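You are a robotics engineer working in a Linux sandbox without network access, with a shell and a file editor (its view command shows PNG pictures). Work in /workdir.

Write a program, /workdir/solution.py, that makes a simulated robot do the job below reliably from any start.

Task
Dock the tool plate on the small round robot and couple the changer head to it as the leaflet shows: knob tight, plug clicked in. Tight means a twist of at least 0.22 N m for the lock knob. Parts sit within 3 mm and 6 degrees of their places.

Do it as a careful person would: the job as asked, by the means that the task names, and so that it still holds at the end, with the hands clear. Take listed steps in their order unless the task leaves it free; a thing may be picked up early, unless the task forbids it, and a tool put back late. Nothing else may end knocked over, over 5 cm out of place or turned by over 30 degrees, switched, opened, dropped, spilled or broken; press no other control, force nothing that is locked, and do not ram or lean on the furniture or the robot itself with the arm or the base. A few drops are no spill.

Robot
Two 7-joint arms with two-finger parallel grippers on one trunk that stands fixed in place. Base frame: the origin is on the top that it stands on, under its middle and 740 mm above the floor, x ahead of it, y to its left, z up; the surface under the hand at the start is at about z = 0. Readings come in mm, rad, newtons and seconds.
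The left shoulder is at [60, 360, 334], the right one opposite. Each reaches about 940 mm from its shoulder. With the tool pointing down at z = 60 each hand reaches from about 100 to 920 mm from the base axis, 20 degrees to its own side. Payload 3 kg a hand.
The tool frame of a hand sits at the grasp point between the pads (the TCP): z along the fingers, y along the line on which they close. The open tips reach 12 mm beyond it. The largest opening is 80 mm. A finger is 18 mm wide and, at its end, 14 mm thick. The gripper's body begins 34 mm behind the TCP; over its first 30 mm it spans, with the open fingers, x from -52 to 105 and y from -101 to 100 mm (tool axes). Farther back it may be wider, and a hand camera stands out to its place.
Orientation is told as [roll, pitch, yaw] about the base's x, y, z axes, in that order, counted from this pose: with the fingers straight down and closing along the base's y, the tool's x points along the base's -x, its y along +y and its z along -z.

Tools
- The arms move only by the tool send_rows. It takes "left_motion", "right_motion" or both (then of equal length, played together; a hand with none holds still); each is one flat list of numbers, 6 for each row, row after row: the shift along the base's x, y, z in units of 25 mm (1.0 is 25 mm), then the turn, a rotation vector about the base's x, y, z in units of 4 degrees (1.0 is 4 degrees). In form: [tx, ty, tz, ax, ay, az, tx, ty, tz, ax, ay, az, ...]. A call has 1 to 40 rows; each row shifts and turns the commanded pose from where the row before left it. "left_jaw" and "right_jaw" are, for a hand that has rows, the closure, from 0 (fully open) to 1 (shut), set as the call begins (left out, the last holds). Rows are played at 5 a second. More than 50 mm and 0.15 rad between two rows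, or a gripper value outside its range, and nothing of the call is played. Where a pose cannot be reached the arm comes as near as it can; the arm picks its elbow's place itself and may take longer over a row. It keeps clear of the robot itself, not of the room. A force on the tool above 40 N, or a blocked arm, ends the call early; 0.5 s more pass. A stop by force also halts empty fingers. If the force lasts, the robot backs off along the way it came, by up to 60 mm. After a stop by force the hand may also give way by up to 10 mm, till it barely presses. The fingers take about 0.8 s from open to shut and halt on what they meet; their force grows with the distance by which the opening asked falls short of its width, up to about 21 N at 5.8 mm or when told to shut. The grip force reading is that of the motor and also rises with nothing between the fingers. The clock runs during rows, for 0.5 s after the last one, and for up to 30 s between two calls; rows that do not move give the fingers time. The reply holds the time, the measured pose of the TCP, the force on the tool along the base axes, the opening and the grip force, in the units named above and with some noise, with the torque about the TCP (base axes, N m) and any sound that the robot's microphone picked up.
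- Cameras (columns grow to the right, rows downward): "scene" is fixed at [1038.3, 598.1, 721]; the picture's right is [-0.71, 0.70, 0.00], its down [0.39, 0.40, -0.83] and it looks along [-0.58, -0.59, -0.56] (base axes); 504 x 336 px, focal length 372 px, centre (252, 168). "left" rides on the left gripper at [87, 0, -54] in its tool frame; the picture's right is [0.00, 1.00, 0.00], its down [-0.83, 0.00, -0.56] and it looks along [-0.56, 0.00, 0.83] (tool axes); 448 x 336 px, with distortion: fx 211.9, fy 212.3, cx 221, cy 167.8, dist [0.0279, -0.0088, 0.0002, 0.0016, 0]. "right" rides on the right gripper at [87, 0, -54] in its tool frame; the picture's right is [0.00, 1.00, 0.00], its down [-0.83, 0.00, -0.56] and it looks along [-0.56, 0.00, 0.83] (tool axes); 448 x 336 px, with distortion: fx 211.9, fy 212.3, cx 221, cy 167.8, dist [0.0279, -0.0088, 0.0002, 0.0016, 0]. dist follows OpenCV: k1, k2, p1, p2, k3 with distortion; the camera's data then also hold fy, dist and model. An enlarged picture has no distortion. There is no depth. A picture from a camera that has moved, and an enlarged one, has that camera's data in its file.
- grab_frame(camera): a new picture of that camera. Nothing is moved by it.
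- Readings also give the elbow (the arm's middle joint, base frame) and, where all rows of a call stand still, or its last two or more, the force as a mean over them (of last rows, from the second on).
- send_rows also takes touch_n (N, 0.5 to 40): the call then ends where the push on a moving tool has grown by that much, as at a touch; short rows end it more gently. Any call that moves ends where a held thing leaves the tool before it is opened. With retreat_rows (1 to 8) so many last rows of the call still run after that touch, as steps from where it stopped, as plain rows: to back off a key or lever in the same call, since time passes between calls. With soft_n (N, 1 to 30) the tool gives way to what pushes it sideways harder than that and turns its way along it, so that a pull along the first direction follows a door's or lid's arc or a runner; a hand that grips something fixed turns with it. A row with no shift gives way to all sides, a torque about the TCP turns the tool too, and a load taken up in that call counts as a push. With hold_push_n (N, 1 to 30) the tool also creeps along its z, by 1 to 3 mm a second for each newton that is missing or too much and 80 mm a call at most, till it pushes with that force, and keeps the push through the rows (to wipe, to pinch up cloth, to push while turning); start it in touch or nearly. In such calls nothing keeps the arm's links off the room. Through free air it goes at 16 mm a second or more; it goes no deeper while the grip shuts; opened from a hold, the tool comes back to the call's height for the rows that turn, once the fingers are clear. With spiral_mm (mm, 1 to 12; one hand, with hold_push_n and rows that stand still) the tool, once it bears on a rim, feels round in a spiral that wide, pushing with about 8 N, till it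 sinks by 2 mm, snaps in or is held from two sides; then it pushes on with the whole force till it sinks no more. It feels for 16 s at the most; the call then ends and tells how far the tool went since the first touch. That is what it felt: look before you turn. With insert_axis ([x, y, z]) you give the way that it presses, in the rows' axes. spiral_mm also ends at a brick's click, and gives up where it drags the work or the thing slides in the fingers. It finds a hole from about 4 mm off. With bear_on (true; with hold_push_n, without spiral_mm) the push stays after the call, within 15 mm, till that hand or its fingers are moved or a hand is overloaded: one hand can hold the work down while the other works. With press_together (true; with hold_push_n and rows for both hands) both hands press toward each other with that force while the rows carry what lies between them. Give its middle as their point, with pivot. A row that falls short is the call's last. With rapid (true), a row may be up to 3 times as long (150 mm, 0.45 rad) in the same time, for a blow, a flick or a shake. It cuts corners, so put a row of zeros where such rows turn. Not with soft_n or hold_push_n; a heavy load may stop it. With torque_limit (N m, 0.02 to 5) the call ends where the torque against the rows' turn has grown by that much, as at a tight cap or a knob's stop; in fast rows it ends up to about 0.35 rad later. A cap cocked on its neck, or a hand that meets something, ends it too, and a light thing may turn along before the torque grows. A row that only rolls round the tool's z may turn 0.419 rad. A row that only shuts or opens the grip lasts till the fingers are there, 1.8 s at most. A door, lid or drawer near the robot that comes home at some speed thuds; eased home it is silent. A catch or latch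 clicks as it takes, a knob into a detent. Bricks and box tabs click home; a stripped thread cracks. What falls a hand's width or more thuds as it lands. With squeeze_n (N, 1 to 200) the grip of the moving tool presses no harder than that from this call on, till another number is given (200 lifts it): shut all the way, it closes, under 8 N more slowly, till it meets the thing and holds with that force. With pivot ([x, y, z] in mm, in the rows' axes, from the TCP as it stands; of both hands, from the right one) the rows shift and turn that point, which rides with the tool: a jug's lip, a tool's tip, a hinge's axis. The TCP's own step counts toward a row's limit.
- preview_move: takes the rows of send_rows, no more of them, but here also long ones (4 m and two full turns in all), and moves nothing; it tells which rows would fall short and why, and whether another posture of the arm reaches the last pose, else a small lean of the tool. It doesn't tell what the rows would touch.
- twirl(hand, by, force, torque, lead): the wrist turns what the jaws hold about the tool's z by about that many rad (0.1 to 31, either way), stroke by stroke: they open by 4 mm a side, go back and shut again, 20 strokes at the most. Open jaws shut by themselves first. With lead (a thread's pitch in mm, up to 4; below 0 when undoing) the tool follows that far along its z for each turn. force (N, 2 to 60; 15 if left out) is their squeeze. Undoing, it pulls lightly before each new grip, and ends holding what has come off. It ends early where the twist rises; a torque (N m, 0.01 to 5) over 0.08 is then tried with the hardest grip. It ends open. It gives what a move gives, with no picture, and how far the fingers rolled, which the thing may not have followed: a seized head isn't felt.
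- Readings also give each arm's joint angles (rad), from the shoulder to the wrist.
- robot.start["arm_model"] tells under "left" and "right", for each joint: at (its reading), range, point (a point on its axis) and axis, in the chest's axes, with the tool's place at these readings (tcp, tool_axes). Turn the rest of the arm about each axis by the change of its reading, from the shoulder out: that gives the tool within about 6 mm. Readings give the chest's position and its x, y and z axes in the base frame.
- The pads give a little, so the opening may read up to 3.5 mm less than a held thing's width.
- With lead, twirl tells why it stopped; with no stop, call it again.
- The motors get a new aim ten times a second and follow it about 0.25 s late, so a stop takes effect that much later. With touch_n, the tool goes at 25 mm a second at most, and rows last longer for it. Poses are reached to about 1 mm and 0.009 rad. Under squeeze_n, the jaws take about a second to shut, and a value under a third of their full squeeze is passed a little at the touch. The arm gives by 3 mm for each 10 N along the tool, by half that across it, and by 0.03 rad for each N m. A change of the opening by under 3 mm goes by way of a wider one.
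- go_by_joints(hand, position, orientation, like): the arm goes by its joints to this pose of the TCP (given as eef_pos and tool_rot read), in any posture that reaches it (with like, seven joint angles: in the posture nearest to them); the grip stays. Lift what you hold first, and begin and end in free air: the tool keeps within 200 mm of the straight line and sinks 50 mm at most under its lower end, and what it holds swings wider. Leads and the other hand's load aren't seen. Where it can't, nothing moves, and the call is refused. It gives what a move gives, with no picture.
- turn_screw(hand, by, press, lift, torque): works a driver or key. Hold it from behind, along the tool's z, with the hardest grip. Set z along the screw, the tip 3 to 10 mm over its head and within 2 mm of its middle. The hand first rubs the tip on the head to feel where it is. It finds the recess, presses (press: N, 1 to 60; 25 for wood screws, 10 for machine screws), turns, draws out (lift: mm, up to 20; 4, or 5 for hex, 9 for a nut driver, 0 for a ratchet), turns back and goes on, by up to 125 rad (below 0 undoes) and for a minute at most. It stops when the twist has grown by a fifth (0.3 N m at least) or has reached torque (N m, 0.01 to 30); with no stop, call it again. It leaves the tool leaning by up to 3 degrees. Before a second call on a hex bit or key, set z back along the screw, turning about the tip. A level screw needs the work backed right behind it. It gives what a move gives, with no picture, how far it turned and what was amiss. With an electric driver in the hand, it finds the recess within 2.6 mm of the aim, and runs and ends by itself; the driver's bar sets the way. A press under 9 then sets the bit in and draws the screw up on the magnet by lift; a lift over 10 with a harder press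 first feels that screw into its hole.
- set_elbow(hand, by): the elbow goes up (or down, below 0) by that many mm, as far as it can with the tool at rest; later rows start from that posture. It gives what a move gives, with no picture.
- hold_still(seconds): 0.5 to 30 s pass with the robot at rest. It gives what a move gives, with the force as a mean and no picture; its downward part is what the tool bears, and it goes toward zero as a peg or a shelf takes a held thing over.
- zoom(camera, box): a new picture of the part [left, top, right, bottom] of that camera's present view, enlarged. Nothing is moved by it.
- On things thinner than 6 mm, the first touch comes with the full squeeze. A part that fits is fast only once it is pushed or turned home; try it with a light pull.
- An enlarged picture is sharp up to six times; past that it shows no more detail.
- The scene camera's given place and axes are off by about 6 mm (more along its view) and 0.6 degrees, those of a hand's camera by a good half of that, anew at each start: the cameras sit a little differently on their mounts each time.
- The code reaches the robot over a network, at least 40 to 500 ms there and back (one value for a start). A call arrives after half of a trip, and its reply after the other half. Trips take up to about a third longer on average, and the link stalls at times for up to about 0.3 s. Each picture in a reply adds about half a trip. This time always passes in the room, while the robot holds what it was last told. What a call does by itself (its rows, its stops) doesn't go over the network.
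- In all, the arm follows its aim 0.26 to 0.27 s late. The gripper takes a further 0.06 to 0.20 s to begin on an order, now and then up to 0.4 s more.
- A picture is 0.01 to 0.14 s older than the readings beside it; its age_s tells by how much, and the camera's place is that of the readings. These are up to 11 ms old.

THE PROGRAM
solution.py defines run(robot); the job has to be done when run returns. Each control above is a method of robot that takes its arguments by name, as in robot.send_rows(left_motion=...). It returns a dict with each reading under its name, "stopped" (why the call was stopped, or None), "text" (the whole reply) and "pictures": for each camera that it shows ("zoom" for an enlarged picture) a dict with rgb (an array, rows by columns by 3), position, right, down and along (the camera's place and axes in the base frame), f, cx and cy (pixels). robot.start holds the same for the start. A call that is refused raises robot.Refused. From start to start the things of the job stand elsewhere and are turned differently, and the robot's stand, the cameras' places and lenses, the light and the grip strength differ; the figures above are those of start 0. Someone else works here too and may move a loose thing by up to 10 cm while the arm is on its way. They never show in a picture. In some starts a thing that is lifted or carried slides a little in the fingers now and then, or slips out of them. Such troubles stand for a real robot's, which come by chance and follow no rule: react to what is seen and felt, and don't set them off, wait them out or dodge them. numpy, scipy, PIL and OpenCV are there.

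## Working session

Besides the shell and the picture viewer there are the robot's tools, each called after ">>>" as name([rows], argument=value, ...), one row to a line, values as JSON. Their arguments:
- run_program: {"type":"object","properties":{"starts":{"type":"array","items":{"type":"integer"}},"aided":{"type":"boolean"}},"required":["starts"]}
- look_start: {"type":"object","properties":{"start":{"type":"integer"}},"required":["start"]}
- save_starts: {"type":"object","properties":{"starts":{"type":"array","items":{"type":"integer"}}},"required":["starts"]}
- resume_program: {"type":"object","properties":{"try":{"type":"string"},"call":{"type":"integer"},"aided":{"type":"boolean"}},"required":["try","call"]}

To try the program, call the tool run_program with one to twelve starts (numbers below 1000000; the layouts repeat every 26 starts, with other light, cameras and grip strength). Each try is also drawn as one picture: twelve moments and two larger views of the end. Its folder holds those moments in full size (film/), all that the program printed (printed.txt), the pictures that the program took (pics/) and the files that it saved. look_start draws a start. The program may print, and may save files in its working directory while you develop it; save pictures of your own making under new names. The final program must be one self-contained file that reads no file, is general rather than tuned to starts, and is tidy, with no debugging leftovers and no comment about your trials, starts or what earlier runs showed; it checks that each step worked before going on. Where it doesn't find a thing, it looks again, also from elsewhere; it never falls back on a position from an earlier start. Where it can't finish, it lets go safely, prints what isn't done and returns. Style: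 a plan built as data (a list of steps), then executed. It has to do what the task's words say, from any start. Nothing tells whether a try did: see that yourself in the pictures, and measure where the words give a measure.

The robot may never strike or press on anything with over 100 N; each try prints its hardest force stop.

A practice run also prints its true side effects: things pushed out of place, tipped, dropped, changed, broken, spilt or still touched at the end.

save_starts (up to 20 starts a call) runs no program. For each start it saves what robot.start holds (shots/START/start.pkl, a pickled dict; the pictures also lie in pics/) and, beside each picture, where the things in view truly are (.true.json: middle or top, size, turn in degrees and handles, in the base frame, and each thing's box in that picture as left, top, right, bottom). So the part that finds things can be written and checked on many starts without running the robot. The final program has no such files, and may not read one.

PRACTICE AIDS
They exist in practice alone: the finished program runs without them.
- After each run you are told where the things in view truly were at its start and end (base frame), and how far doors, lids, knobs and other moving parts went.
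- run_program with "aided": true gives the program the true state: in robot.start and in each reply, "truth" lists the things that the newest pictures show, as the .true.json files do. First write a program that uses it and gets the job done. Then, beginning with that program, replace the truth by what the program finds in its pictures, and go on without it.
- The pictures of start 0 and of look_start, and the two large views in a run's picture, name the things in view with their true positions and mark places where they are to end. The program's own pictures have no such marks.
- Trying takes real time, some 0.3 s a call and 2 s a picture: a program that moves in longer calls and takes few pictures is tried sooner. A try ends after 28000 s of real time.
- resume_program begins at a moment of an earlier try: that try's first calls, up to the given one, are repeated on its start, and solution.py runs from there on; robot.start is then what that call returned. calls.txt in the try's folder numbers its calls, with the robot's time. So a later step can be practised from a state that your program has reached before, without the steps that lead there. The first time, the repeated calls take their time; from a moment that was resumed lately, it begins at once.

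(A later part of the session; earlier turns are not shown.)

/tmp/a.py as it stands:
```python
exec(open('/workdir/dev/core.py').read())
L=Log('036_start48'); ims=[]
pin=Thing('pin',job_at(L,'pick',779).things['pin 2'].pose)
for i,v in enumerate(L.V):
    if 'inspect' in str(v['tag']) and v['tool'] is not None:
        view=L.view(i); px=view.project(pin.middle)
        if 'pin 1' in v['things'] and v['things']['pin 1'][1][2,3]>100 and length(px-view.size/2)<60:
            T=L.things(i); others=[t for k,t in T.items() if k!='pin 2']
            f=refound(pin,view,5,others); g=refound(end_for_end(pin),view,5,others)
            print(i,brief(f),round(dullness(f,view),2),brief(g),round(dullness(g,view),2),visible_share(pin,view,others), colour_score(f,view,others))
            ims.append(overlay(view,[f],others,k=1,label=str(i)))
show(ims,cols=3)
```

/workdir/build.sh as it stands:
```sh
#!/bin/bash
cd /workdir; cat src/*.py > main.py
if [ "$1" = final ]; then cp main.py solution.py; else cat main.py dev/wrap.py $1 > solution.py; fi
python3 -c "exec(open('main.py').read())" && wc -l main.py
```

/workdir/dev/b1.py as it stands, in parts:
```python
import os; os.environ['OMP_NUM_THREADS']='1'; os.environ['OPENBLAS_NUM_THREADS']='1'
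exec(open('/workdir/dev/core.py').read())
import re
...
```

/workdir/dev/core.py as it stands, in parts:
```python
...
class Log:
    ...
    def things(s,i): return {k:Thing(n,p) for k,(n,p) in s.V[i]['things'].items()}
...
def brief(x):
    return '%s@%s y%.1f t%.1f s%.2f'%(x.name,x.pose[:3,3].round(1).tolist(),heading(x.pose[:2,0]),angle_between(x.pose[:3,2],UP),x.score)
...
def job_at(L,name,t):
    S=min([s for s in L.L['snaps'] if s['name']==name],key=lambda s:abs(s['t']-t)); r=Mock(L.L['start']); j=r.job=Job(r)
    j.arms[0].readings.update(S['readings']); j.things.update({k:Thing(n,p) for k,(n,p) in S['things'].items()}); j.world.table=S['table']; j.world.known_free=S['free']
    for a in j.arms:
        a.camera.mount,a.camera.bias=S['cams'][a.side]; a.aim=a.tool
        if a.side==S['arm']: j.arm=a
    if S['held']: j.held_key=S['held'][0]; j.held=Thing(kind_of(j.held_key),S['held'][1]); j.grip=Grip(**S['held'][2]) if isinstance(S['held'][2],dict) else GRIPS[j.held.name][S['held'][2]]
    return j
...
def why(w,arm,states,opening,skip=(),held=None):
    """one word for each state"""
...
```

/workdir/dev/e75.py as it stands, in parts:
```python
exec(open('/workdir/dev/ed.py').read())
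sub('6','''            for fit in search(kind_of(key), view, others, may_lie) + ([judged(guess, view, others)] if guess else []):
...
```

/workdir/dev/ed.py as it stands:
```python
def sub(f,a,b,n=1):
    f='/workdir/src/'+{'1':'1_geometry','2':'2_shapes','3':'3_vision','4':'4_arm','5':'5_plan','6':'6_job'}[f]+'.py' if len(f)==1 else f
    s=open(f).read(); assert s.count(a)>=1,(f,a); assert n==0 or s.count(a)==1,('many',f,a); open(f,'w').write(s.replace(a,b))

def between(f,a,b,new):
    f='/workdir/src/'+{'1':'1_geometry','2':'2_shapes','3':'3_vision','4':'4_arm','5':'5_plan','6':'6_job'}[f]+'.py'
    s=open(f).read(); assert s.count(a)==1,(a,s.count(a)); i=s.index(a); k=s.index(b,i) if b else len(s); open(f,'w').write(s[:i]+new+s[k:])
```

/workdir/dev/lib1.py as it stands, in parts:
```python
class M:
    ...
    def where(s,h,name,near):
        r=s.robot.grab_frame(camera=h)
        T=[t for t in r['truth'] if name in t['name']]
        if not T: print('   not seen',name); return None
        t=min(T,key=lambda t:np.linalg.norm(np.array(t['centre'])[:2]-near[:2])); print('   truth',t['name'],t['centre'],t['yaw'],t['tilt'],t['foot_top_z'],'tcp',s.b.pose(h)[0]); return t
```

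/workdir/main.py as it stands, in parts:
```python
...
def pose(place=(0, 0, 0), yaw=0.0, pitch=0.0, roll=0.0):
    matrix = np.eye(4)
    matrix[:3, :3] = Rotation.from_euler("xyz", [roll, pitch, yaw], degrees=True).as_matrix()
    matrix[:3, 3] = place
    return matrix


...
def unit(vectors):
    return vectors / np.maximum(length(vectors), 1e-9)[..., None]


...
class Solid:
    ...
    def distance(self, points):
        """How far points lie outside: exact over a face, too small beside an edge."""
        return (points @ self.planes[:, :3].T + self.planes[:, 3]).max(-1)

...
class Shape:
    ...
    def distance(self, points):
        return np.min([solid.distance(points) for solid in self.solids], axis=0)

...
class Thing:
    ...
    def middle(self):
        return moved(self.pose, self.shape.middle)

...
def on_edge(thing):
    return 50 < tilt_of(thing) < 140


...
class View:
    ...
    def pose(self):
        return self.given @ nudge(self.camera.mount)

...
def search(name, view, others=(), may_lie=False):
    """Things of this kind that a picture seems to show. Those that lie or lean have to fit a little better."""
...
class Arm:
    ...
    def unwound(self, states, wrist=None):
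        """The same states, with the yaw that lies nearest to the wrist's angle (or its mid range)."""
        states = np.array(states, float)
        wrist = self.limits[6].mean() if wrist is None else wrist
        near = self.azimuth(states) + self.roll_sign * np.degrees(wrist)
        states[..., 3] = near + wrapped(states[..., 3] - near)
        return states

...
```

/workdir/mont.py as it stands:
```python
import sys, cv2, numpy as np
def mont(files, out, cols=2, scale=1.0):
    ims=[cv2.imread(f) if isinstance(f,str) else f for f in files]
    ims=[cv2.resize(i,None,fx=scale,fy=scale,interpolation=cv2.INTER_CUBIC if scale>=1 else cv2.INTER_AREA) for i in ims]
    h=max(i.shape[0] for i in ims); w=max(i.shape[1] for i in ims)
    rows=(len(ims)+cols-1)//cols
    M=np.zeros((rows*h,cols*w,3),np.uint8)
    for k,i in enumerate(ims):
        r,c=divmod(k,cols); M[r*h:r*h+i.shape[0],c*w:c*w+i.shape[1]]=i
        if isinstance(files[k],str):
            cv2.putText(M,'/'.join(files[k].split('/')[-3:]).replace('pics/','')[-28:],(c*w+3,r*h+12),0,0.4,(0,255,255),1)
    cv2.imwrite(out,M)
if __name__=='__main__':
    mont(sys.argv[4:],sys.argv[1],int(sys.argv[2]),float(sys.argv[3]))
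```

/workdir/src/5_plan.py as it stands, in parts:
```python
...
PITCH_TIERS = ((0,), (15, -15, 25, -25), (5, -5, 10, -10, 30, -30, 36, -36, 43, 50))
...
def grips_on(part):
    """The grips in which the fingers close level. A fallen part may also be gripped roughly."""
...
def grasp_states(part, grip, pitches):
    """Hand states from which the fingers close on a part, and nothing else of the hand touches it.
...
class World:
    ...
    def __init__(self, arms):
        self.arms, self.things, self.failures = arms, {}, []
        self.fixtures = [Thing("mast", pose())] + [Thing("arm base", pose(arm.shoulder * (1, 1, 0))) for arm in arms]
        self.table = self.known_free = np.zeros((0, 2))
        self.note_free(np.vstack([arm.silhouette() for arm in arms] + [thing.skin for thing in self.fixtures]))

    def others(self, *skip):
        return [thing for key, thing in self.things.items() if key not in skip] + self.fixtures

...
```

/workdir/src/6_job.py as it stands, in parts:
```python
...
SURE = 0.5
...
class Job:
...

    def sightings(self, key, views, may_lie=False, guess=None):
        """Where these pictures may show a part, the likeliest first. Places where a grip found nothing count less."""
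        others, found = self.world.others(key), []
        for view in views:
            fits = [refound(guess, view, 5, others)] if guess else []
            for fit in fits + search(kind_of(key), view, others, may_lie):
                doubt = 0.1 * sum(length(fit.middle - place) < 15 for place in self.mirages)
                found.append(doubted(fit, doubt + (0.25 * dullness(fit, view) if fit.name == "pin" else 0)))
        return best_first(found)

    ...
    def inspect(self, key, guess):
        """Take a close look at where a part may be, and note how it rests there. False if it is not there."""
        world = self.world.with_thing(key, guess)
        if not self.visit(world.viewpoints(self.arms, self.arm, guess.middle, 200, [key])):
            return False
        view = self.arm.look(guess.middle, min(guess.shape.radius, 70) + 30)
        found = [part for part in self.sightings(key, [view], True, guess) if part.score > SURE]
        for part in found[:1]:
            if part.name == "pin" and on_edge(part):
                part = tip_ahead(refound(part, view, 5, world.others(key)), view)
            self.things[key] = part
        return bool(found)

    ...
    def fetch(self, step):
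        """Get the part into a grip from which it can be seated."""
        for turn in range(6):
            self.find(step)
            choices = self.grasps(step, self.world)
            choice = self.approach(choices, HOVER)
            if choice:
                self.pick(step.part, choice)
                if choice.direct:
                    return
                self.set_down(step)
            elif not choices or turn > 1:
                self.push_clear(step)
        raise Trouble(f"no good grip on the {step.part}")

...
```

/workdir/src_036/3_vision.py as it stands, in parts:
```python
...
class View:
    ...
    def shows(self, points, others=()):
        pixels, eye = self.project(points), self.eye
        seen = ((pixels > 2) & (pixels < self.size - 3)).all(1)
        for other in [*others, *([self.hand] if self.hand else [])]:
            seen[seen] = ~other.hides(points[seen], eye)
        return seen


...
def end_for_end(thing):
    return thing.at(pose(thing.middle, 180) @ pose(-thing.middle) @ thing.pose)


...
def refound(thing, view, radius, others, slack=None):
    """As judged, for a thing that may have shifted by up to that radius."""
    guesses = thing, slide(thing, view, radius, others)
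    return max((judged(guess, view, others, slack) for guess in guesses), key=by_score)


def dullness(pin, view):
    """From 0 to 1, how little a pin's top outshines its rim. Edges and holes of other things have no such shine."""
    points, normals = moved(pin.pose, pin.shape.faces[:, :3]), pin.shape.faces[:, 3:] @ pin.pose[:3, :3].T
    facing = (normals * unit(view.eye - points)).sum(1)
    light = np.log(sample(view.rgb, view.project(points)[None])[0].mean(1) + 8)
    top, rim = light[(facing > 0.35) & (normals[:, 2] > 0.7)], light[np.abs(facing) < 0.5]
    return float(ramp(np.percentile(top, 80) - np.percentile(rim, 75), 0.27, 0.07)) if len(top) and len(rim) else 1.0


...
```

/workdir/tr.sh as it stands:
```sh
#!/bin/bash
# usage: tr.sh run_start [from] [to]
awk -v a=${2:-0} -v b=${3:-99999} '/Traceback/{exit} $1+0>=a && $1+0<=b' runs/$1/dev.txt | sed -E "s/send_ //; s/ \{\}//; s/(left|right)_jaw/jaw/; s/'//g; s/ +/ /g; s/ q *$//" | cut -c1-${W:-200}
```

View /workdir/v/a.png

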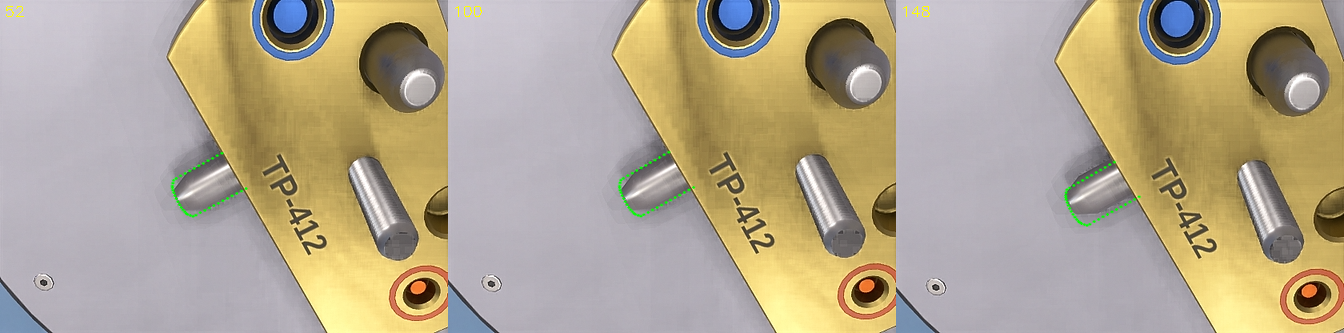

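```bash
cd /workdir; cat > /tmp/e.py <<'E'
exec(open('/workdir/dev/ed.py').read())
sub('3','''def dullness(pin, view):''','''def dullness(pin, view, others=()):''')
sub('3','''    facing = (normals * unit(view.eye - points)).sum(1)
    light = np.log(''','''    facing = np.where(view.shows(points, others), (normals * unit(view.eye - points)).sum(1), -1)
    light = np.log(''')
sub('6','''        others, found = self.world.others(key), []
        for view in views:
            fits = [refound(guess, view, 5, others)] if guess else []
''','''        others, found = self.world.others(key), []
        for view in views:
            fits = [refound(guess, view, 5, others) for guess in guesses]
''')
sub('6','''may_lie=False, guess=None):''','''may_lie=False, guesses=()):''')
sub('6','''0.25 * dullness(fit, view) if''','''0.25 * dullness(fit, view, others) if''')
sub('6','''        found = [part for part in self.sightings(key, [view], True, guess) if part.score > SURE]
''','''        guesses = [guess, end_for_end(guess)] if on_edge(guess) else [guess]
        found = [part for part in self.sightings(key, [view], True, guesses) if part.score > SURE]
''')
E
python3 /tmp/e.py; sed -i 's/dullness(f,view)/dullness(f,view,others)/; s/dullness(g,view)/dullness(g,view,others)/' /tmp/a.py; python3 /tmp/a.py; grep -n -A8 "def shows" src/3_vision.py; cat dev/stress.py; cat dev/edge.py; W=150 ./tr.sh 036_start48 782 800 | grep -vE "go_by| pic " | head -24
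```

```text
52 pin@[453.9, -30.1, 106.0] y-0.5 t90.0 s0.63 0.05 pin@[453.4, -65.5, 106.0] y179.2 t90.0 s0.89 0.0 0.5675675675675675 0.9905101656913757
100 pin@[453.8, -30.0, 106.0] y0.1 t90.0 s0.66 0.23 pin@[453.7, -65.6, 106.0] y179.7 t90.0 s0.90 0.0 0.5585585585585585 0.9803063273429871
148 pin@[452.2, -29.9, 106.0] y0.4 t90.0 s0.54 1.0 pin@[453.1, -65.7, 106.0] y178.5 t90.0 s0.79 0.0 0.5405405405405406 0.9627480506896973
138:    def shows(self, points, others=()):
139-        pixels, eye = self.project(points), self.eye
140-        seen = ((pixels > 2) & (pixels < self.size - 3)).all(1)
141-        for other in [*others, *([self.hand] if self.hand else [])]:
142-            seen[seen] = ~other.hides(points[seen], eye)
143-        return seen
144-
145-
146-def outline(thing, view, others=()):

# ======================= DEV: forced drops
_follow=Job.follow; DROPPED=set(); RNG={}
def follow(self,arm,states,opening=None):
    rng=RNG.setdefault('r',np.random.default_rng(int(abs(self.arms[0].robot.start['left_eef_pos'][0])*1000)))
    if self.held and arm is self.arm and self.held_key not in DROPPED and len(states)>4:
        DROPPED.add(self.held_key)
        if rng.random()<0.5:
            n=int(rng.integers(1,len(states)-1)); _follow(self,arm,states[:n],opening)
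            dprint('FORCED DROP',self.held_key,arm.state.round()); print('forced drop',self.held_key,arm.state[:3].round())
            arm.play(states[n:n+3],self.grip.width+8); arm.set_opening(0)
            raise Trouble('forced')
    return _follow(self,arm,states,opening)
Job.follow=follow

# ======================= DEV: lay a flat part on its side, then fetch it
def _run(spy):
    seed=int(abs(spy.start['left_eef_pos'][0])*1000+abs(spy.start['right_eef_pos'][1])*10+spy.start['pictures']['scene']['rgb'].sum()%997); rng=np.random.default_rng(seed)
    key='head'; step=[s for s in PLAN if s.part==key][0]; print('TEST',key)
    job=Job(spy)
    def truth():
        return [(x['centre'],x['tilt']) for x in job.scene.robot.zoom(camera='scene',box=[0,0,504,336])['truth']+job.scene.robot.zoom(camera=job.arm.side,box=[2,2,446,334])['truth'] if kind_of(key) in x['name']][:1]
    try:
        job.attempt('survey',job.prepare,tries=3)
        if key=='plate':
            for s in PLAN[:2]: job.attempt(s.part,getattr(job,s.action),s)
        else:
            job.things['spare']=job.things.pop('plate'); job.things['plate']=Thing('plate',job.seat_of(PLAN[2]))
        for n in range(4):
            t0=job.arm.readings['time_s']
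            ok=job.attempt(key,lambda:job.held or job.fetch(step),tries=6); print('fetch',n,ok,'%.0f s'%(job.arm.readings['time_s']-t0))
            if not ok or n==3: break
            def drop():
                arm=job.arm
                if lean(job.held)>20: job.set_down(step); job.fetch(step); arm=job.arm
                for _ in range(300):
                    c=job.centre+rng.uniform(190,300)*direction(rng.uniform(0,360))
                    if c[1]*np.sign(arm.shoulder[1])<-170 or length(c[:2])<330 or job.world.beyond(c,job.world.table)>-170 or length(job.world.skins(key)[:,:2]-c[:2]).min()<85: continue
                    goal=arm.unwound([*c[:2],170,rng.uniform(0,360),0])
                    if not np.isfinite(job.world.rate(arm,goal[None],arm.opening,[key],job.held,5,10)[0]) or not job.travel(arm,goal): continue
                    ax=(arm.tool@job.held.pose)[:3,0]*(1,1,0); ang=rng.choice([-1,1])*rng.uniform(66,80); T=arm.tool.copy(); T[:3,:3]=Rotation.from_rotvec(ax*ang,degrees=True).as_matrix()@T[:3,:3]
                    low=min(moved(T,hand_shape(round(job.grip.width+26)).corners)[:,2].min(),moved(T,job.held.skin)[:,2].min(),moved(T,[(0,0,-150),(0,0,-260)])[:,2].min()-65)-8
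                    if job.world.beyond(moved(T,(0,0,-330)),job.world.table)>0 or length(job.world.skins(key)[:,None]-moved(T,[(0,0,-80),(0,0,-200),(0,0,-330)])+low*UP).min()<110: continue
                    rows=np.array([[0,0,0,*(ax*ang/40)]]*10+[[0,0,-low/25/8,0,0,0]]*8); m=arm.side+'_motion'
                    if 'fall short' in spy.preview_move(**{m:rows.ravel().tolist()})['text']: continue
                    dprint('FORCED DROP',key,arm.state.round(),ang,low)
                    r=arm.call('send_rows',**{m:rows.ravel().tolist()}); arm.call('send_rows',**{m:[0]*18,arm.side+'_jaw':1-(job.grip.width+26)/80})
                    back=-T[:3,2]*(1,1,0)*50/25/4
                    arm.call('send_rows',**{m:[*back,0,0,0]*4}); arm.call('send_rows',**{m:(-rows[::-1][:8]).ravel().tolist()}); arm.call('send_rows',**{m:[0]*6}); arm.call('send_rows',**{m:(-rows[:10]).ravel().tolist()}); arm.trust_readings(1.0); arm.set_opening(0); arm.square_up(); job.recover(); job.last_seen[key]=c; return
                print('no drop place')
            try: drop()
            except Trouble as t: print('drop:',t); job.recover()
            print(' dropped',truth())
        if job.held and key=='plate': print('seated',job.attempt(key,getattr(job,step.action),step))
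    finally:
        job.attempt("hands free", job.lay_aside, tries=3); job.attempt("hands clear", job.stand_back, tries=2)
 782.4 set_in pin 2
 782.4 line_up pin 2
 782.4 fetch pin 2
 782.4 find pin 2
 782.4 approach 55
 782.4 park left 35
 782.4 l 6 [506.1, 199.1, 289.2] [0.1, -14.5, -90.7] F [0.1, 0.4, -0.3] w 31.7
 789.4 l 4 [540.1, 361.5, 331.1] [0.1, -0.2, -89.8] F [-0.6, 0.4, 0.1] w 31.7
 790.9 r 22 {jaw: 0.6} [452.6, -36.5, 169.3] [0.2, 15.0, 89.3] F [-0.5, 0.1, -0.5] w 32.1 q [0.4, 0.2, 0.4, 2.2, -0.3, 0.9, -0.6] 
 796.1 => approach right c160 [454.0, -38.0, 116.0, 89.0, 15.0] w12 dFalse cpu 0.3
 796.1 pick pin 2 right c160 [454.0, -38.0, 116.0, 89.0, 15.0] w12 dFalse
 796.1 look_again pin 2
 796.1 => look_again pin@[453.5, -65.5, 106.0] y179.1 t90.0 s0.56 cpu 0.0
 796.1 r 1 [453.4, -37.7, 161.4] [0.2, 14.9, 89.1] F [-0.1, -0.1, -0.1] w 32.1
 797.2 r 10 {touch_n: 6} [453.2, -38.0, 115.3] [0.2, 15.0, 89.2] F [-0.2, 0.1, 0.4] w 32.1
 799.8 look_again pin 2
 799.8 => look_again pin@[453.5, -65.5, 106.0] y179.1 t90.0 s0.56 cpu 0.0
 799.8 r 1 [453.5, -38.0, 116.5] [0.2, 14.9, 89.2] F [-1.2, 0.4, 0.4] w 32.1
```

```bash
cd /workdir; ./build.sh dev/stress.py && python3 dev/lint.py; cp -r src src_037
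```

```text
2232 main.py
unused __post_init__ 303
Counter({115: 32, 120: 9})
```

>>> run_program(starts=[46,168,48,92,93,94,95,96], aided=true)

```text
start 46: the program ran to its end; ended at 861 s after 574 calls; force stops 0; side effects: none; picture: runs/037_start46/film.png
truly, at the start (base frame, mm): blue rest post middle [708.0, 81.0, 25.0], turned -7.0 degrees; orange rest post middle [785.0, -161.0, 25.0], turned -42.0 degrees; oval tool plate middle [148.0, 142.0, 27.0], turned 4.0 degrees; guide pin middle [638.0, 84.0, 18.0], turned 52.0 degrees; guide pin middle [601.0, 152.0, 18.0], turned 89.0 degrees; changer head middle [141.0, -87.0, 13.0], turned -107.0 degrees; lock knob middle [510.0, 102.0, 9.0], turned -16.0 degrees; code plug middle [625.0, -143.0, 22.0], turned 11.0 degrees; leaflet middle [551.0, -375.0, 133.0], turned -175.0 degrees; small round robot middle [400.0, -80.0, 50.0], turned -180.0 degrees; peg holder middle [670.0, -60.0, 9.0], turned -180.0 degrees
truly, at the end (base frame, mm): blue rest post middle [438.0, -80.0, 113.0], turned -57.0 degrees; orange rest post middle [362.0, -80.0, 113.0], turned 122.0 degrees; oval tool plate middle [400.0, -80.0, 151.0], turned -180.0 degrees; guide pin middle [380.0, -95.0, 146.0], turned 41.0 degrees; guide pin middle [420.0, -94.0, 146.0], turned 179.0 degrees; changer head middle [402.0, -79.0, 153.0], turned -180.0 degrees; lock knob middle [400.0, -80.0, 175.0], turned 26.0 degrees; code plug middle [336.0, -79.0, 178.0], turned -10.0 degrees; small round robot middle [400.0, -80.0, 50.0], turned 180.0 degrees; leaflet middle [551.0, -375.0, 133.0], turned -175.0 degrees; peg holder middle [670.0, -60.0, 9.0], turned -180.0 degrees
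blue post: the blue post has left the fingers
blue post: the arm fell short of its goal
blue post: done
forced drop orange post [ 785. -159.  179.]
orange post: forced
orange post: done
forced drop plate [312.  -2. 196.]
plate: forced
plate: done
pin 1: done
forced drop pin 2 [636.  82. 240.]
pin 2: forced
pin 2: done
forced drop head [140. -89. 131.]
head: forced
head: done
forced drop knob [509. 102. 157.]
knob: forced
knob: the knob has left the fingers
knob: tightened with 0.35 N m
knob: done
forced drop plug [ 560. -128.  240.]
plug: forced
plug: the plug has left the fingers
plug: the plug has left the fingers
plug: done
The job is done.
cpu 61 s 277 MB

start 168: the program ran to its end; ended at 758 s after 454 calls; force stops 0; side effects: none; picture: runs/037_start168/film.png
truly, at the start (base frame, mm): blue rest post middle [773.0, 25.0, 25.0], turned -95.0 degrees; orange rest post middle [324.0, 113.0, 25.0], turned -154.0 degrees; oval tool plate middle [442.0, 170.0, 27.0], turned 70.0 degrees; guide pin middle [604.0, 62.0, 18.0], turned 66.0 degrees; guide pin middle [572.0, 23.0, 18.0], turned -123.0 degrees; changer head middle [151.0, -101.0, 13.0], turned -179.0 degrees; lock knob middle [267.0, 104.0, 9.0], turned 97.0 degrees; code plug middle [651.0, -148.0, 22.0], turned 69.0 degrees; leaflet middle [778.0, -338.0, 133.0], turned 163.0 degrees; peg holder middle [670.0, -60.0, 9.0], turned -180.0 degrees; small round robot middle [400.0, -80.0, 50.0], turned -180.0 degrees
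truly, at the end (base frame, mm): blue rest post middle [438.0, -80.0, 113.0], turned -93.0 degrees; oval tool plate middle [400.0, -80.0, 151.0], turned 179.0 degrees; guide pin middle [380.0, -95.0, 146.0], turned 45.0 degrees; guide pin middle [420.0, -95.0, 146.0], turned -19.0 degrees; changer head middle [402.0, -81.0, 153.0], turned 179.0 degrees; lock knob middle [400.0, -80.0, 175.0], turned 62.0 degrees; code plug middle [336.0, -80.0, 178.0], turned -142.0 degrees; small round robot middle [400.0, -80.0, 50.0], turned 180.0 degrees; peg holder middle [675.0, -59.0, 9.0], turned 177.0 degrees
forced drop blue post [590. -33. 170.]
blue post: forced
blue post: the blue post stops 3 mm short
blue post: the blue post stops 3 mm short
blue post: done
orange post: done
forced drop plate [430. 103. 195.]
plate: forced
plate: done
pin 1: done
forced drop pin 2 [464. -37. 240.]
pin 2: forced
pin 2: done
head: done
forced drop knob [305.  57. 215.]
knob: forced
knob: tightened with 0.35 N m
knob: done
plug: done
The job is done.
cpu 55 s 280 MB

start 48: the program ran to its end; ended at 645 s after 412 calls; force stops 0; side effects: none; picture: runs/037_start48/film.png
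truly, at the start (base frame, mm): blue rest post middle [610.0, -178.0, 25.0], turned -118.0 degrees; orange rest post middle [710.0, -191.0, 25.0], turned 138.0 degrees; guide pin middle [856.0, -57.0, 18.0], turned 94.0 degrees; guide pin middle [533.0, 115.0, 18.0], turned 126.0 degrees; changer head middle [182.0, -142.0, 13.0], turned 4.0 degrees; lock knob middle [652.0, 212.0, 9.0], turned 68.0 degrees; code plug middle [612.0, -20.0, 22.0], turned -47.0 degrees; leaflet middle [578.0, -350.0, 133.0], turned -175.0 degrees; small round robot middle [450.0, -80.0, 50.0], turned -180.0 degrees; peg holder middle [720.0, -60.0, 9.0], turned -180.0 degrees
truly, at the end (base frame, mm): blue rest post middle [488.0, -80.0, 113.0], turned -163.0 degrees; orange rest post middle [412.0, -80.0, 113.0], turned -18.0 degrees; oval tool plate middle [450.0, -79.0, 151.0], turned 180.0 degrees; guide pin middle [470.0, -95.0, 146.0], turned 34.0 degrees; guide pin middle [457.0, -42.0, 118.0], turned 128.0 degrees; changer head middle [182.0, -142.0, 13.0], turned 4.0 degrees; lock knob middle [652.0, 212.0, 9.0], turned 68.0 degrees; code plug middle [612.0, -20.0, 22.0], turned -47.0 degrees; small round robot middle [450.0, -80.0, 50.0], turned -180.0 degrees; leaflet middle [578.0, -350.0, 133.0], turned -175.0 degrees; peg holder middle [720.0, -60.0, 9.0], turned -180.0 degrees
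blue post: done
forced drop orange post [ 658. -171.  240.]
orange post: forced
orange post: done
plate: done
pin 1: done
pin 2: the pin 2 has left the fingers
forced drop pin 2 [459. -35. 239.]
pin 2: forced
pin 2: the pin 2 is out of reach
pin 2: the pin 2 is out of reach
pin 2: the pin 2 is out of reach
pin 2: the pin 2 is not to be seen
pin 2: the pin 2 is out of reach
pin 2: the pin 2 is out of reach
pin 2: the pin 2 is out of reach
Not done: pin 2, head, knob, plug
cpu 172 s 278 MB

start 92: the program ran to its end; ended at 466 s after 356 calls; force stops 0; side effects: cd post blue on the floor; picture: runs/037_start92/film.png
truly, at the start (base frame, mm): blue rest post middle [377.0, 295.0, 25.0], turned 43.0 degrees; orange rest post middle [592.0, 139.0, 25.0], turned 99.0 degrees; oval tool plate middle [206.0, -302.0, 27.0], turned 33.0 degrees; guide pin middle [493.0, 7.0, 18.0], turned -44.0 degrees; changer head middle [541.0, -344.0, 13.0], turned -11.0 degrees; lock knob middle [251.0, -42.0, 9.0], turned 116.0 degrees; code plug middle [559.0, 220.0, 22.0], turned 47.0 degrees; leaflet middle [744.0, 159.0, 133.0], turned -93.0 degrees; peg holder middle [410.0, 120.0, 9.0], turned -90.0 degrees; small round robot middle [430.0, -150.0, 50.0], turned -90.0 degrees
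truly, at the end (base frame, mm): orange rest post middle [592.0, 139.0, 25.0], turned 99.0 degrees; oval tool plate middle [206.0, -302.0, 27.0], turned 33.0 degrees; guide pin middle [493.0, 7.0, 18.0], turned -44.0 degrees; guide pin middle [320.0, 53.0, 18.0], turned -61.0 degrees; changer head middle [541.0, -344.0, 13.0], turned -11.0 degrees; lock knob middle [251.0, -42.0, 9.0], turned 116.0 degrees; code plug middle [559.0, 220.0, 22.0], turned 47.0 degrees; small round robot middle [430.0, -150.0, 50.0], turned -90.0 degrees; peg holder middle [410.0, 120.0, 9.0], turned -90.0 degrees
forced drop blue post [395. 159. 170.]
blue post: forced
blue post: the blue post is not to be seen
blue post: the blue post is not to be seen
blue post: the blue post is not to be seen
Not done: blue post, orange post, plate, pin 1, pin 2, head, knob, plug
cpu 30 s 278 MB

start 93: the program ran to its end; ended at 725 s after 427 calls; force stops 0; side effects: none; picture: runs/037_start93/film.png
truly, at the start (base frame, mm): blue rest post middle [749.0, 60.0, 25.0], turned 116.0 degrees; orange rest post middle [713.0, -142.0, 25.0], turned -151.0 degrees; oval tool plate middle [261.0, 131.0, 27.0], turned -3.0 degrees; guide pin middle [589.0, -149.0, 18.0], turned -121.0 degrees; guide pin middle [570.0, 34.0, 18.0], turned 120.0 degrees; changer head middle [113.0, -143.0, 13.0], turned 101.0 degrees; lock knob middle [593.0, 133.0, 9.0], turned 143.0 degrees; code plug middle [388.0, 157.0, 22.0], turned -146.0 degrees; leaflet middle [576.0, -334.0, 133.0], turned 177.0 degrees; peg holder middle [670.0, -60.0, 9.0], turned -180.0 degrees; small round robot middle [400.0, -80.0, 50.0], turned -180.0 degrees
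truly, at the end (base frame, mm): blue rest post middle [438.0, -80.0, 113.0], turned -157.0 degrees; orange rest post middle [362.0, -80.0, 113.0], turned -91.0 degrees; oval tool plate middle [400.0, -80.0, 151.0], turned 179.0 degrees; guide pin middle [380.0, -95.0, 146.0], turned 165.0 degrees; guide pin middle [420.0, -95.0, 146.0], turned 13.0 degrees; changer head middle [401.0, -80.0, 153.0], turned 180.0 degrees; lock knob middle [400.0, -80.0, 175.0], turned 161.0 degrees; code plug middle [335.0, -79.0, 178.0], turned -105.0 degrees; small round robot middle [400.0, -80.0, 50.0], turned 180.0 degrees; leaflet middle [576.0, -334.0, 133.0], turned 177.0 degrees
forced drop blue post [750.  62. 112.]
blue post: forced
blue post: done
forced drop orange post [425. -92. 240.]
orange post: forced
orange post: done
forced drop plate [261. 130. 125.]
plate: forced
plate: done
pin 1: done
pin 2: done
forced drop head [ 243. -115.  215.]
head: forced
head: done
knob: the knob is not where it was
forced drop knob [528.  62. 215.]
knob: forced
knob: tightened with 0.36 N m
knob: done
forced drop plug [386. 159. 216.]
plug: forced
plug: done
The job is done.
cpu 43 s 280 MB

start 94: the program ran to its end; ended at 287 s after 260 calls; force stops 0; side effects: none; picture: runs/037_start94/film.png
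truly, at the start (base frame, mm): blue rest post middle [662.0, -162.0, 25.0], turned -71.0 degrees; orange rest post middle [566.0, -28.0, 25.0], turned -170.0 degrees; oval tool plate middle [497.0, 158.0, 27.0], turned -18.0 degrees; guide pin middle [562.0, -159.0, 18.0], turned -177.0 degrees; guide pin middle [580.0, 226.0, 18.0], turned 3.0 degrees; changer head middle [191.0, -86.0, 13.0], turned 92.0 degrees; lock knob middle [589.0, -223.0, 9.0], turned -97.0 degrees; code plug middle [606.0, 72.0, 22.0], turned 91.0 degrees; leaflet middle [602.0, -378.0, 133.0], turned -179.0 degrees; peg holder middle [670.0, -60.0, 9.0], turned -180.0 degrees; small round robot middle [400.0, -80.0, 50.0], turned -180.0 degrees
truly, at the end (base frame, mm): blue rest post middle [517.0, -149.0, 10.0], turned 147.0 degrees; orange rest post middle [566.0, -28.0, 25.0], turned -170.0 degrees; oval tool plate middle [497.0, 158.0, 27.0], turned -18.0 degrees; guide pin middle [572.0, -151.0, 6.0], turned 127.0 degrees; guide pin middle [580.0, 226.0, 18.0], turned 3.0 degrees; changer head middle [191.0, -86.0, 13.0], turned 92.0 degrees; lock knob middle [589.0, -223.0, 9.0], turned -97.0 degrees; code plug middle [606.0, 72.0, 22.0], turned 91.0 degrees; small round robot middle [400.0, -80.0, 50.0], turned 180.0 degrees; leaflet middle [602.0, -378.0, 133.0], turned -179.0 degrees; peg holder middle [670.0, -60.0, 9.0], turned -180.0 degrees
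forced drop blue post [ 536. -114.  170.]
blue post: forced
blue post: the blue post has left the fingers
blue post: the blue post is out of reach
blue post: the blue post is out of reach
blue post: the blue post is out of reach
blue post: the blue post is out of reach
blue post: the blue post is not to be seen
blue post: the blue post is out of reach
blue post: the blue post is out of reach
Not done: blue post, orange post, plate, pin 1, pin 2, head, knob, plug
cpu 49 s 279 MB

start 95: the program ran to its end; ended at 974 s after 481 calls; force stops 0; side effects: none; picture: runs/037_start95/film.png
truly, at the start (base frame, mm): blue rest post middle [624.0, 54.0, 25.0], turned 17.0 degrees; orange rest post middle [785.0, 29.0, 25.0], turned 55.0 degrees; oval tool plate middle [312.0, 203.0, 27.0], turned -8.0 degrees; guide pin middle [782.0, -222.0, 18.0], turned 0.0 degrees; guide pin middle [596.0, 96.0, 18.0], turned 73.0 degrees; changer head middle [208.0, -66.0, 13.0], turned -42.0 degrees; lock knob middle [554.0, 146.0, 9.0], turned -53.0 degrees; code plug middle [608.0, -95.0, 22.0], turned 14.0 degrees; leaflet middle [597.0, -383.0, 133.0], turned 178.0 degrees; peg holder middle [720.0, -60.0, 9.0], turned -180.0 degrees; small round robot middle [450.0, -80.0, 50.0], turned -180.0 degrees
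truly, at the end (base frame, mm): blue rest post middle [488.0, -80.0, 113.0], turned 33.0 degrees; orange rest post middle [412.0, -80.0, 113.0], turned -68.0 degrees; oval tool plate middle [450.0, -80.0, 151.0], turned -179.0 degrees; guide pin middle [431.0, -95.0, 146.0], turned 108.0 degrees; guide pin middle [471.0, -94.0, 146.0], turned 91.0 degrees; changer head middle [453.0, -79.0, 153.0], turned -179.0 degrees; lock knob middle [450.0, -80.0, 175.0], turned -65.0 degrees; code plug middle [386.0, -81.0, 178.0], turned 34.0 degrees; leaflet middle [597.0, -383.0, 133.0], turned 178.0 degrees; small round robot middle [450.0, -80.0, 50.0], turned 180.0 degrees; peg holder middle [720.0, -60.0, 9.0], turned -180.0 degrees
blue post: done
forced drop orange post [663.  85. 242.]
orange post: forced
orange post: done
plate: done
pin 1: done
pin 2: the pin 2 has left the fingers
pin 2: the pin 2 has left the fingers
pin 2: stopped in row 22 (right hand): the arm was blocked (forearm on something outside); the commanded pose is now the measured one
pin 2: stopped in row 2 (right hand): the arm was blocked (forearm on something outside); the commanded pose is now the measured one
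pin 2: done
head: done
knob: tightened with 0.35 N m
knob: done
forced drop plug [522. -88. 241.]
plug: forced
plug: done
The job is done.
cpu 53 s 278 MB

start 96: the program ran to its end; ended at 1098 s after 610 calls; force stops 0; side effects: none; picture: runs/037_start96/film.png
truly, at the start (base frame, mm): blue rest post middle [484.0, -12.0, 25.0], turned 79.0 degrees; orange rest post middle [477.0, 57.0, 25.0], turned -31.0 degrees; oval tool plate middle [297.0, -418.0, 27.0], turned 95.0 degrees; guide pin middle [447.0, 19.0, 18.0], turned 46.0 degrees; changer head middle [559.0, -414.0, 13.0], turned 88.0 degrees; lock knob middle [184.0, -26.0, 9.0], turned -102.0 degrees; code plug middle [239.0, 52.0, 22.0], turned 166.0 degrees; leaflet middle [626.0, -67.0, 133.0], turned -92.0 degrees; small round robot middle [380.0, -200.0, 50.0], turned -90.0 degrees; peg holder middle [360.0, 70.0, 9.0], turned -90.0 degrees
truly, at the end (base frame, mm): blue rest post middle [380.0, -161.0, 113.0], turned 67.0 degrees; orange rest post middle [380.0, -238.0, 113.0], turned 123.0 degrees; oval tool plate middle [380.0, -199.0, 151.0], turned -90.0 degrees; guide pin middle [395.0, -219.0, 146.0], turned 114.0 degrees; changer head middle [380.0, -197.0, 153.0], turned -89.0 degrees; lock knob middle [380.0, -199.0, 175.0], turned 179.0 degrees; code plug middle [380.0, -263.0, 178.0], turned 118.0 degrees; peg holder middle [360.0, 70.0, 9.0], turned -90.0 degrees; leaflet middle [626.0, -67.0, 133.0], turned -92.0 degrees; small round robot middle [380.0, -200.0, 50.0], turned -90.0 degrees
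forced drop blue post [ 406. -126.  169.]
blue post: forced
blue post: done
forced drop orange post [ 381. -236.  240.]
orange post: forced
orange post: done
plate: the plate is not where it was
plate: done
pin 1: done
pin 2: done
forced drop head [ 444. -275.  215.]
head: forced
head: the head is not to be seen
head: done
forced drop knob [ 292. -122.  214.]
knob: forced
knob: tightened with 0.35 N m
knob: done
forced drop plug [257.  37.  93.]
plug: forced
plug: done
The job is done.
cpu 84 s 277 MB
```

```bash
cd /workdir; cat > /tmp/a.py <<'E'
exec(open('/workdir/dev/core.py').read())
from collections import Counter
import re
for run,k in (('037_start48','pin 2'),('037_start94','blue post'),('036_start51','blue post')):
    L=Log(run); ts=[s['t'] for s in L.L['snaps'] if s['name']=='push_clear']; print(run,ts)
    j=job_at(L,'push_clear',ts[0]); part=j.things[k]; print(brief(part),part.pose[:3,2].round(2),part.middle.round())
    print({kk:round(float(t.distance(part.skin).min())) for kk,t in j.things.items() if kk!=k and t.distance(part.skin).min()<80})
    for grip in grips_on(part):
        for arm in j.arms:
            S=arm.unwound(grasp_states(part,grip,sum(PITCH_TIERS,())))
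            if not len(S): continue
            W=why(j.world,arm,S,grip.opening,[k]).replace('round robot','rr').replace('e post','e').replace('arm base','ab').split()
            best=sorted([(int(re.search(r'(-?\d+)(/|$)',w)[1]),w,s.round().tolist()) for w,s in zip(W,S) if w.startswith(('hand','link','floor'))],reverse=True)[:1]
            print('  ',round(grip.width),grip.skew,arm.side,best)
E
python3 /tmp/a.py | cut -c1-170; W=170 ./tr.sh 037_start95 | grep -B8 -m1 "blocked" | grep -v go_by
```

```text
037_start48 [336.1, 350.3, 364.9, 609.3, 624.2, 638.9]
pin@[456.2, -42.1, 100.0] y0.0 t0.0 s0.00 [0. 0. 1.] [456. -42. 118.]
{'round robot': 0, 'plate': 5, 'blue post': 33, 'pin 1': 42, 'orange post': 42}
   12 0 left [(0, 'hand-plate-0', [456.0, -42.0, 129.0, -90.0, -10.0])]
   12 0 right [(1, 'hand-plate1', [456.0, -42.0, 129.0, 90.0, 10.0])]
037_start94 [122.8, 129.5, 136.0, 142.6, 274.1, 282.0]
blue post@[529.6, -128.4, 10.0] y-33.2 t90.0 s0.00 [-0.55 -0.84  0.  ] [ 516. -149.   10.]
{'round robot': -1, 'holder': 62, 'knob': 74, 'pin 2': 28}
   20 0 left [(-31, 'hand-rr-31', [516.0, -149.0, 14.0, 57.0, 0.0])]
   20 0 right [(-31, 'hand-rr-31', [516.0, -149.0, 14.0, 57.0, 0.0])]
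   49 -75 left [(1, 'hand-rr1', [524.0, -152.0, 17.0, -18.0, 30.0])]
   49 -75 right [(1, 'hand-rr1', [524.0, -152.0, 17.0, -18.0, 30.0])]
   47 -60 left [(-4, 'hand-rr-4', [527.0, -149.0, 17.0, -3.0, 36.0])]
   47 -60 right [(-4, 'hand-rr-4', [527.0, -149.0, 17.0, 177.0, -25.0])]
   41 -45 left [(-8, 'hand-rr-8', [527.0, -147.0, 17.0, 12.0, 43.0])]
   41 -45 right [(-8, 'hand-rr-8', [527.0, -147.0, 17.0, 192.0, -30.0])]
   32 -30 left [(-15, 'hand-rr-15', [526.0, -144.0, 17.0, 27.0, 50.0])]
   32 -30 right [(-15, 'hand-rr-15', [526.0, -144.0, 17.0, 27.0, 50.0])]
   26 -15 left [(-27, 'hand-rr-27', [524.0, -142.0, 17.0, 42.0, 50.0])]
   26 -15 right [(-27, 'hand-rr-27', [524.0, -142.0, 17.0, 42.0, 50.0])]
   20 0 left [(-28, 'hand-rr-28', [510.0, -158.0, 15.0, 57.0, 10.0])]
   20 0 right [(-28, 'hand-rr-28', [510.0, -158.0, 15.0, 237.0, -10.0])]
   26 15 left [(-29, 'hand-rr-29', [513.0, -159.0, 17.0, -108.0, 43.0])]
   26 15 right [(-27, 'hand-rr-27', [513.0, -159.0, 17.0, -108.0, 50.0])]
   32 30 left [(-23, 'hand-rr-23', [516.0, -160.0, 17.0, -93.0, 36.0])]
   32 30 right [(-22, 'hand-rr-22', [516.0, -160.0, 17.0, -93.0, 43.0])]
   41 45 left [(-14, 'hand-rr-14', [518.0, -160.0, 17.0, -78.0, 30.0])]
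   41 45 right [(-9, 'hand-rr-9', [518.0, -160.0, 17.0, -78.0, 43.0])]
   47 60 left [(-6, 'hand-rr-6', [516.0, -149.0, 17.0, -63.0, 30.0])]
   47 60 right [(-6, 'hand-rr-6', [516.0, -149.0, 17.0, 117.0, -30.0])]
   49 75 left [(-1, 'hand-rr-1', [522.0, -155.0, 17.0, -48.0, 25.0])]
   49 75 right [(0, 'hand-rr-0', [522.0, -155.0, 17.0, -48.0, 30.0])]
   49 90 left [(1, 'hand-rr1', [522.0, -153.0, 17.0, -33.0, 25.0])]
   49 90 right [(1, 'hand-rr1', [522.0, -153.0, 17.0, -33.0, 25.0])]
036_start51 [102.1, 113.4, 124.7, 137.7, 297.8, 307.0, 315.4]
blue post@[531.5, -17.8, 10.0] y40.9 t90.0 s0.00 [ 0.66 -0.76  0.  ] [548. -36.  10.]
{'round robot': 14, 'holder': 29, 'orange post': 4}
   20 0 left [(-19, 'hand-rr-19', [552.0, -41.0, 17.0, -49.0, 43.0])]
   20 0 right [(-19, 'hand-rr-19', [552.0, -41.0, 17.0, -49.0, 50.0])]
   49 -75 left [(-2, 'hand-holder-2', [552.0, -29.0, 17.0, 56.0, 25.0])]
   49 -75 right [(-2, 'hand-holder-2', [552.0, -29.0, 17.0, 236.0, -25.0])]
   47 -60 left [(-6, 'hand-rr-6', [551.0, -26.0, 17.0, 71.0, 50.0])]
   47 -60 right [(-6, 'hand-rr-6', [551.0, -26.0, 17.0, 71.0, 50.0])]
   41 -45 left [(-20, 'hand-rr-20', [548.0, -25.0, 17.0, 86.0, 50.0])]
   41 -45 right [(-20, 'hand-rr-20', [548.0, -25.0, 17.0, 86.0, 50.0])]
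   32 -30 left [(-28, 'hand-rr-28', [548.0, -36.0, 14.0, -79.0, 0.0])]
   32 -30 right [(-28, 'hand-rr-28', [548.0, -36.0, 14.0, 101.0, 0.0])]
   26 -15 left [(-29, 'hand-rr-29', [548.0, -36.0, 17.0, -64.0, 43.0])]
   26 -15 right [(-28, 'hand-rr-28', [552.0, -46.0, 17.0, -64.0, 50.0])]
   20 0 left [(-20, 'hand-rr-20', [555.0, -45.0, 17.0, -49.0, 36.0])]
   20 0 right [(-16, 'hand-rr-16', [555.0, -45.0, 17.0, -49.0, 50.0])]
   26 15 left [(-7, 'hand-rr-7', [557.0, -42.0, 17.0, -34.0, 30.0])]
   26 15 right [(-7, 'hand-rr-7', [557.0, -42.0, 17.0, 146.0, -30.0])]
   32 30 left [(-5, 'hand-orange-5', [548.0, -36.0, 17.0, -19.0, 36.0])]
   32 30 right [(-5, 'hand-orange-5', [548.0, -36.0, 17.0, 161.0, -25.0])]
   41 45 left [(-4, 'hand-rr-4', [537.0, -36.0, 16.0, -4.0, 15.0])]
   41 45 right [(-4, 'hand-rr-4', [537.0, -36.0, 16.0, -4.0, 15.0])]
   47 60 left [(-5, 'hand-orange-5', [558.0, -34.0, 15.0, -169.0, -5.0])]
   47 60 right [(-5, 'hand-orange-5', [558.0, -34.0, 15.0, 191.0, -5.0])]
   49 75 left [(-2, 'hand-orange-2', [555.0, -33.0, 17.0, 26.0, 25.0])]
   49 75 right [(-2, 'hand-orange-2', [555.0, -33.0, 17.0, 206.0, -25.0])]
   49 90 left [(0, 'hand-rr-0', [553.0, -32.0, 16.0, -139.0, -15.0])]
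   49 90 right [(0, 'hand-rr-0', [553.0, -32.0, 16.0, 221.0, -15.0])]
 396.7 r 1 [313.9, 103.0, 18.1] [0.1, 30.3, -34.0] F [0.9, -0.2, 0.3] w 32.4
 398.7 r 1 [312.6, 102.7, 17.5] [0.2, 29.8, -34.0] F [-0.1, -0.6, -0.4] w 32.4
 399.9 r 3 {jaw: 1.0} [311.6, 102.5, 17.8] [0.2, 29.8, -34.0] F [-0.2, 0.2, 0.2] w 10.8
 401.8 r 3 [311.0, 102.0, 72.5] [0.2, 29.8, -33.9] F [-0.4, 0.2, 0.8] w 10.8
 403.5 => fetch cpu 3.4
 403.5 approach 34
 407.6 r 22 [401.3, -63.4, 240.0] [-0.9, -41.3, 52.5] F [-0.6, 0.3, -0.1] w 10.8 q [-1.4, 0.4, 1.8, 2.6, -2.0, 0.0, 1.4] row 22 (right hand): the arm was blocked (forearm
```

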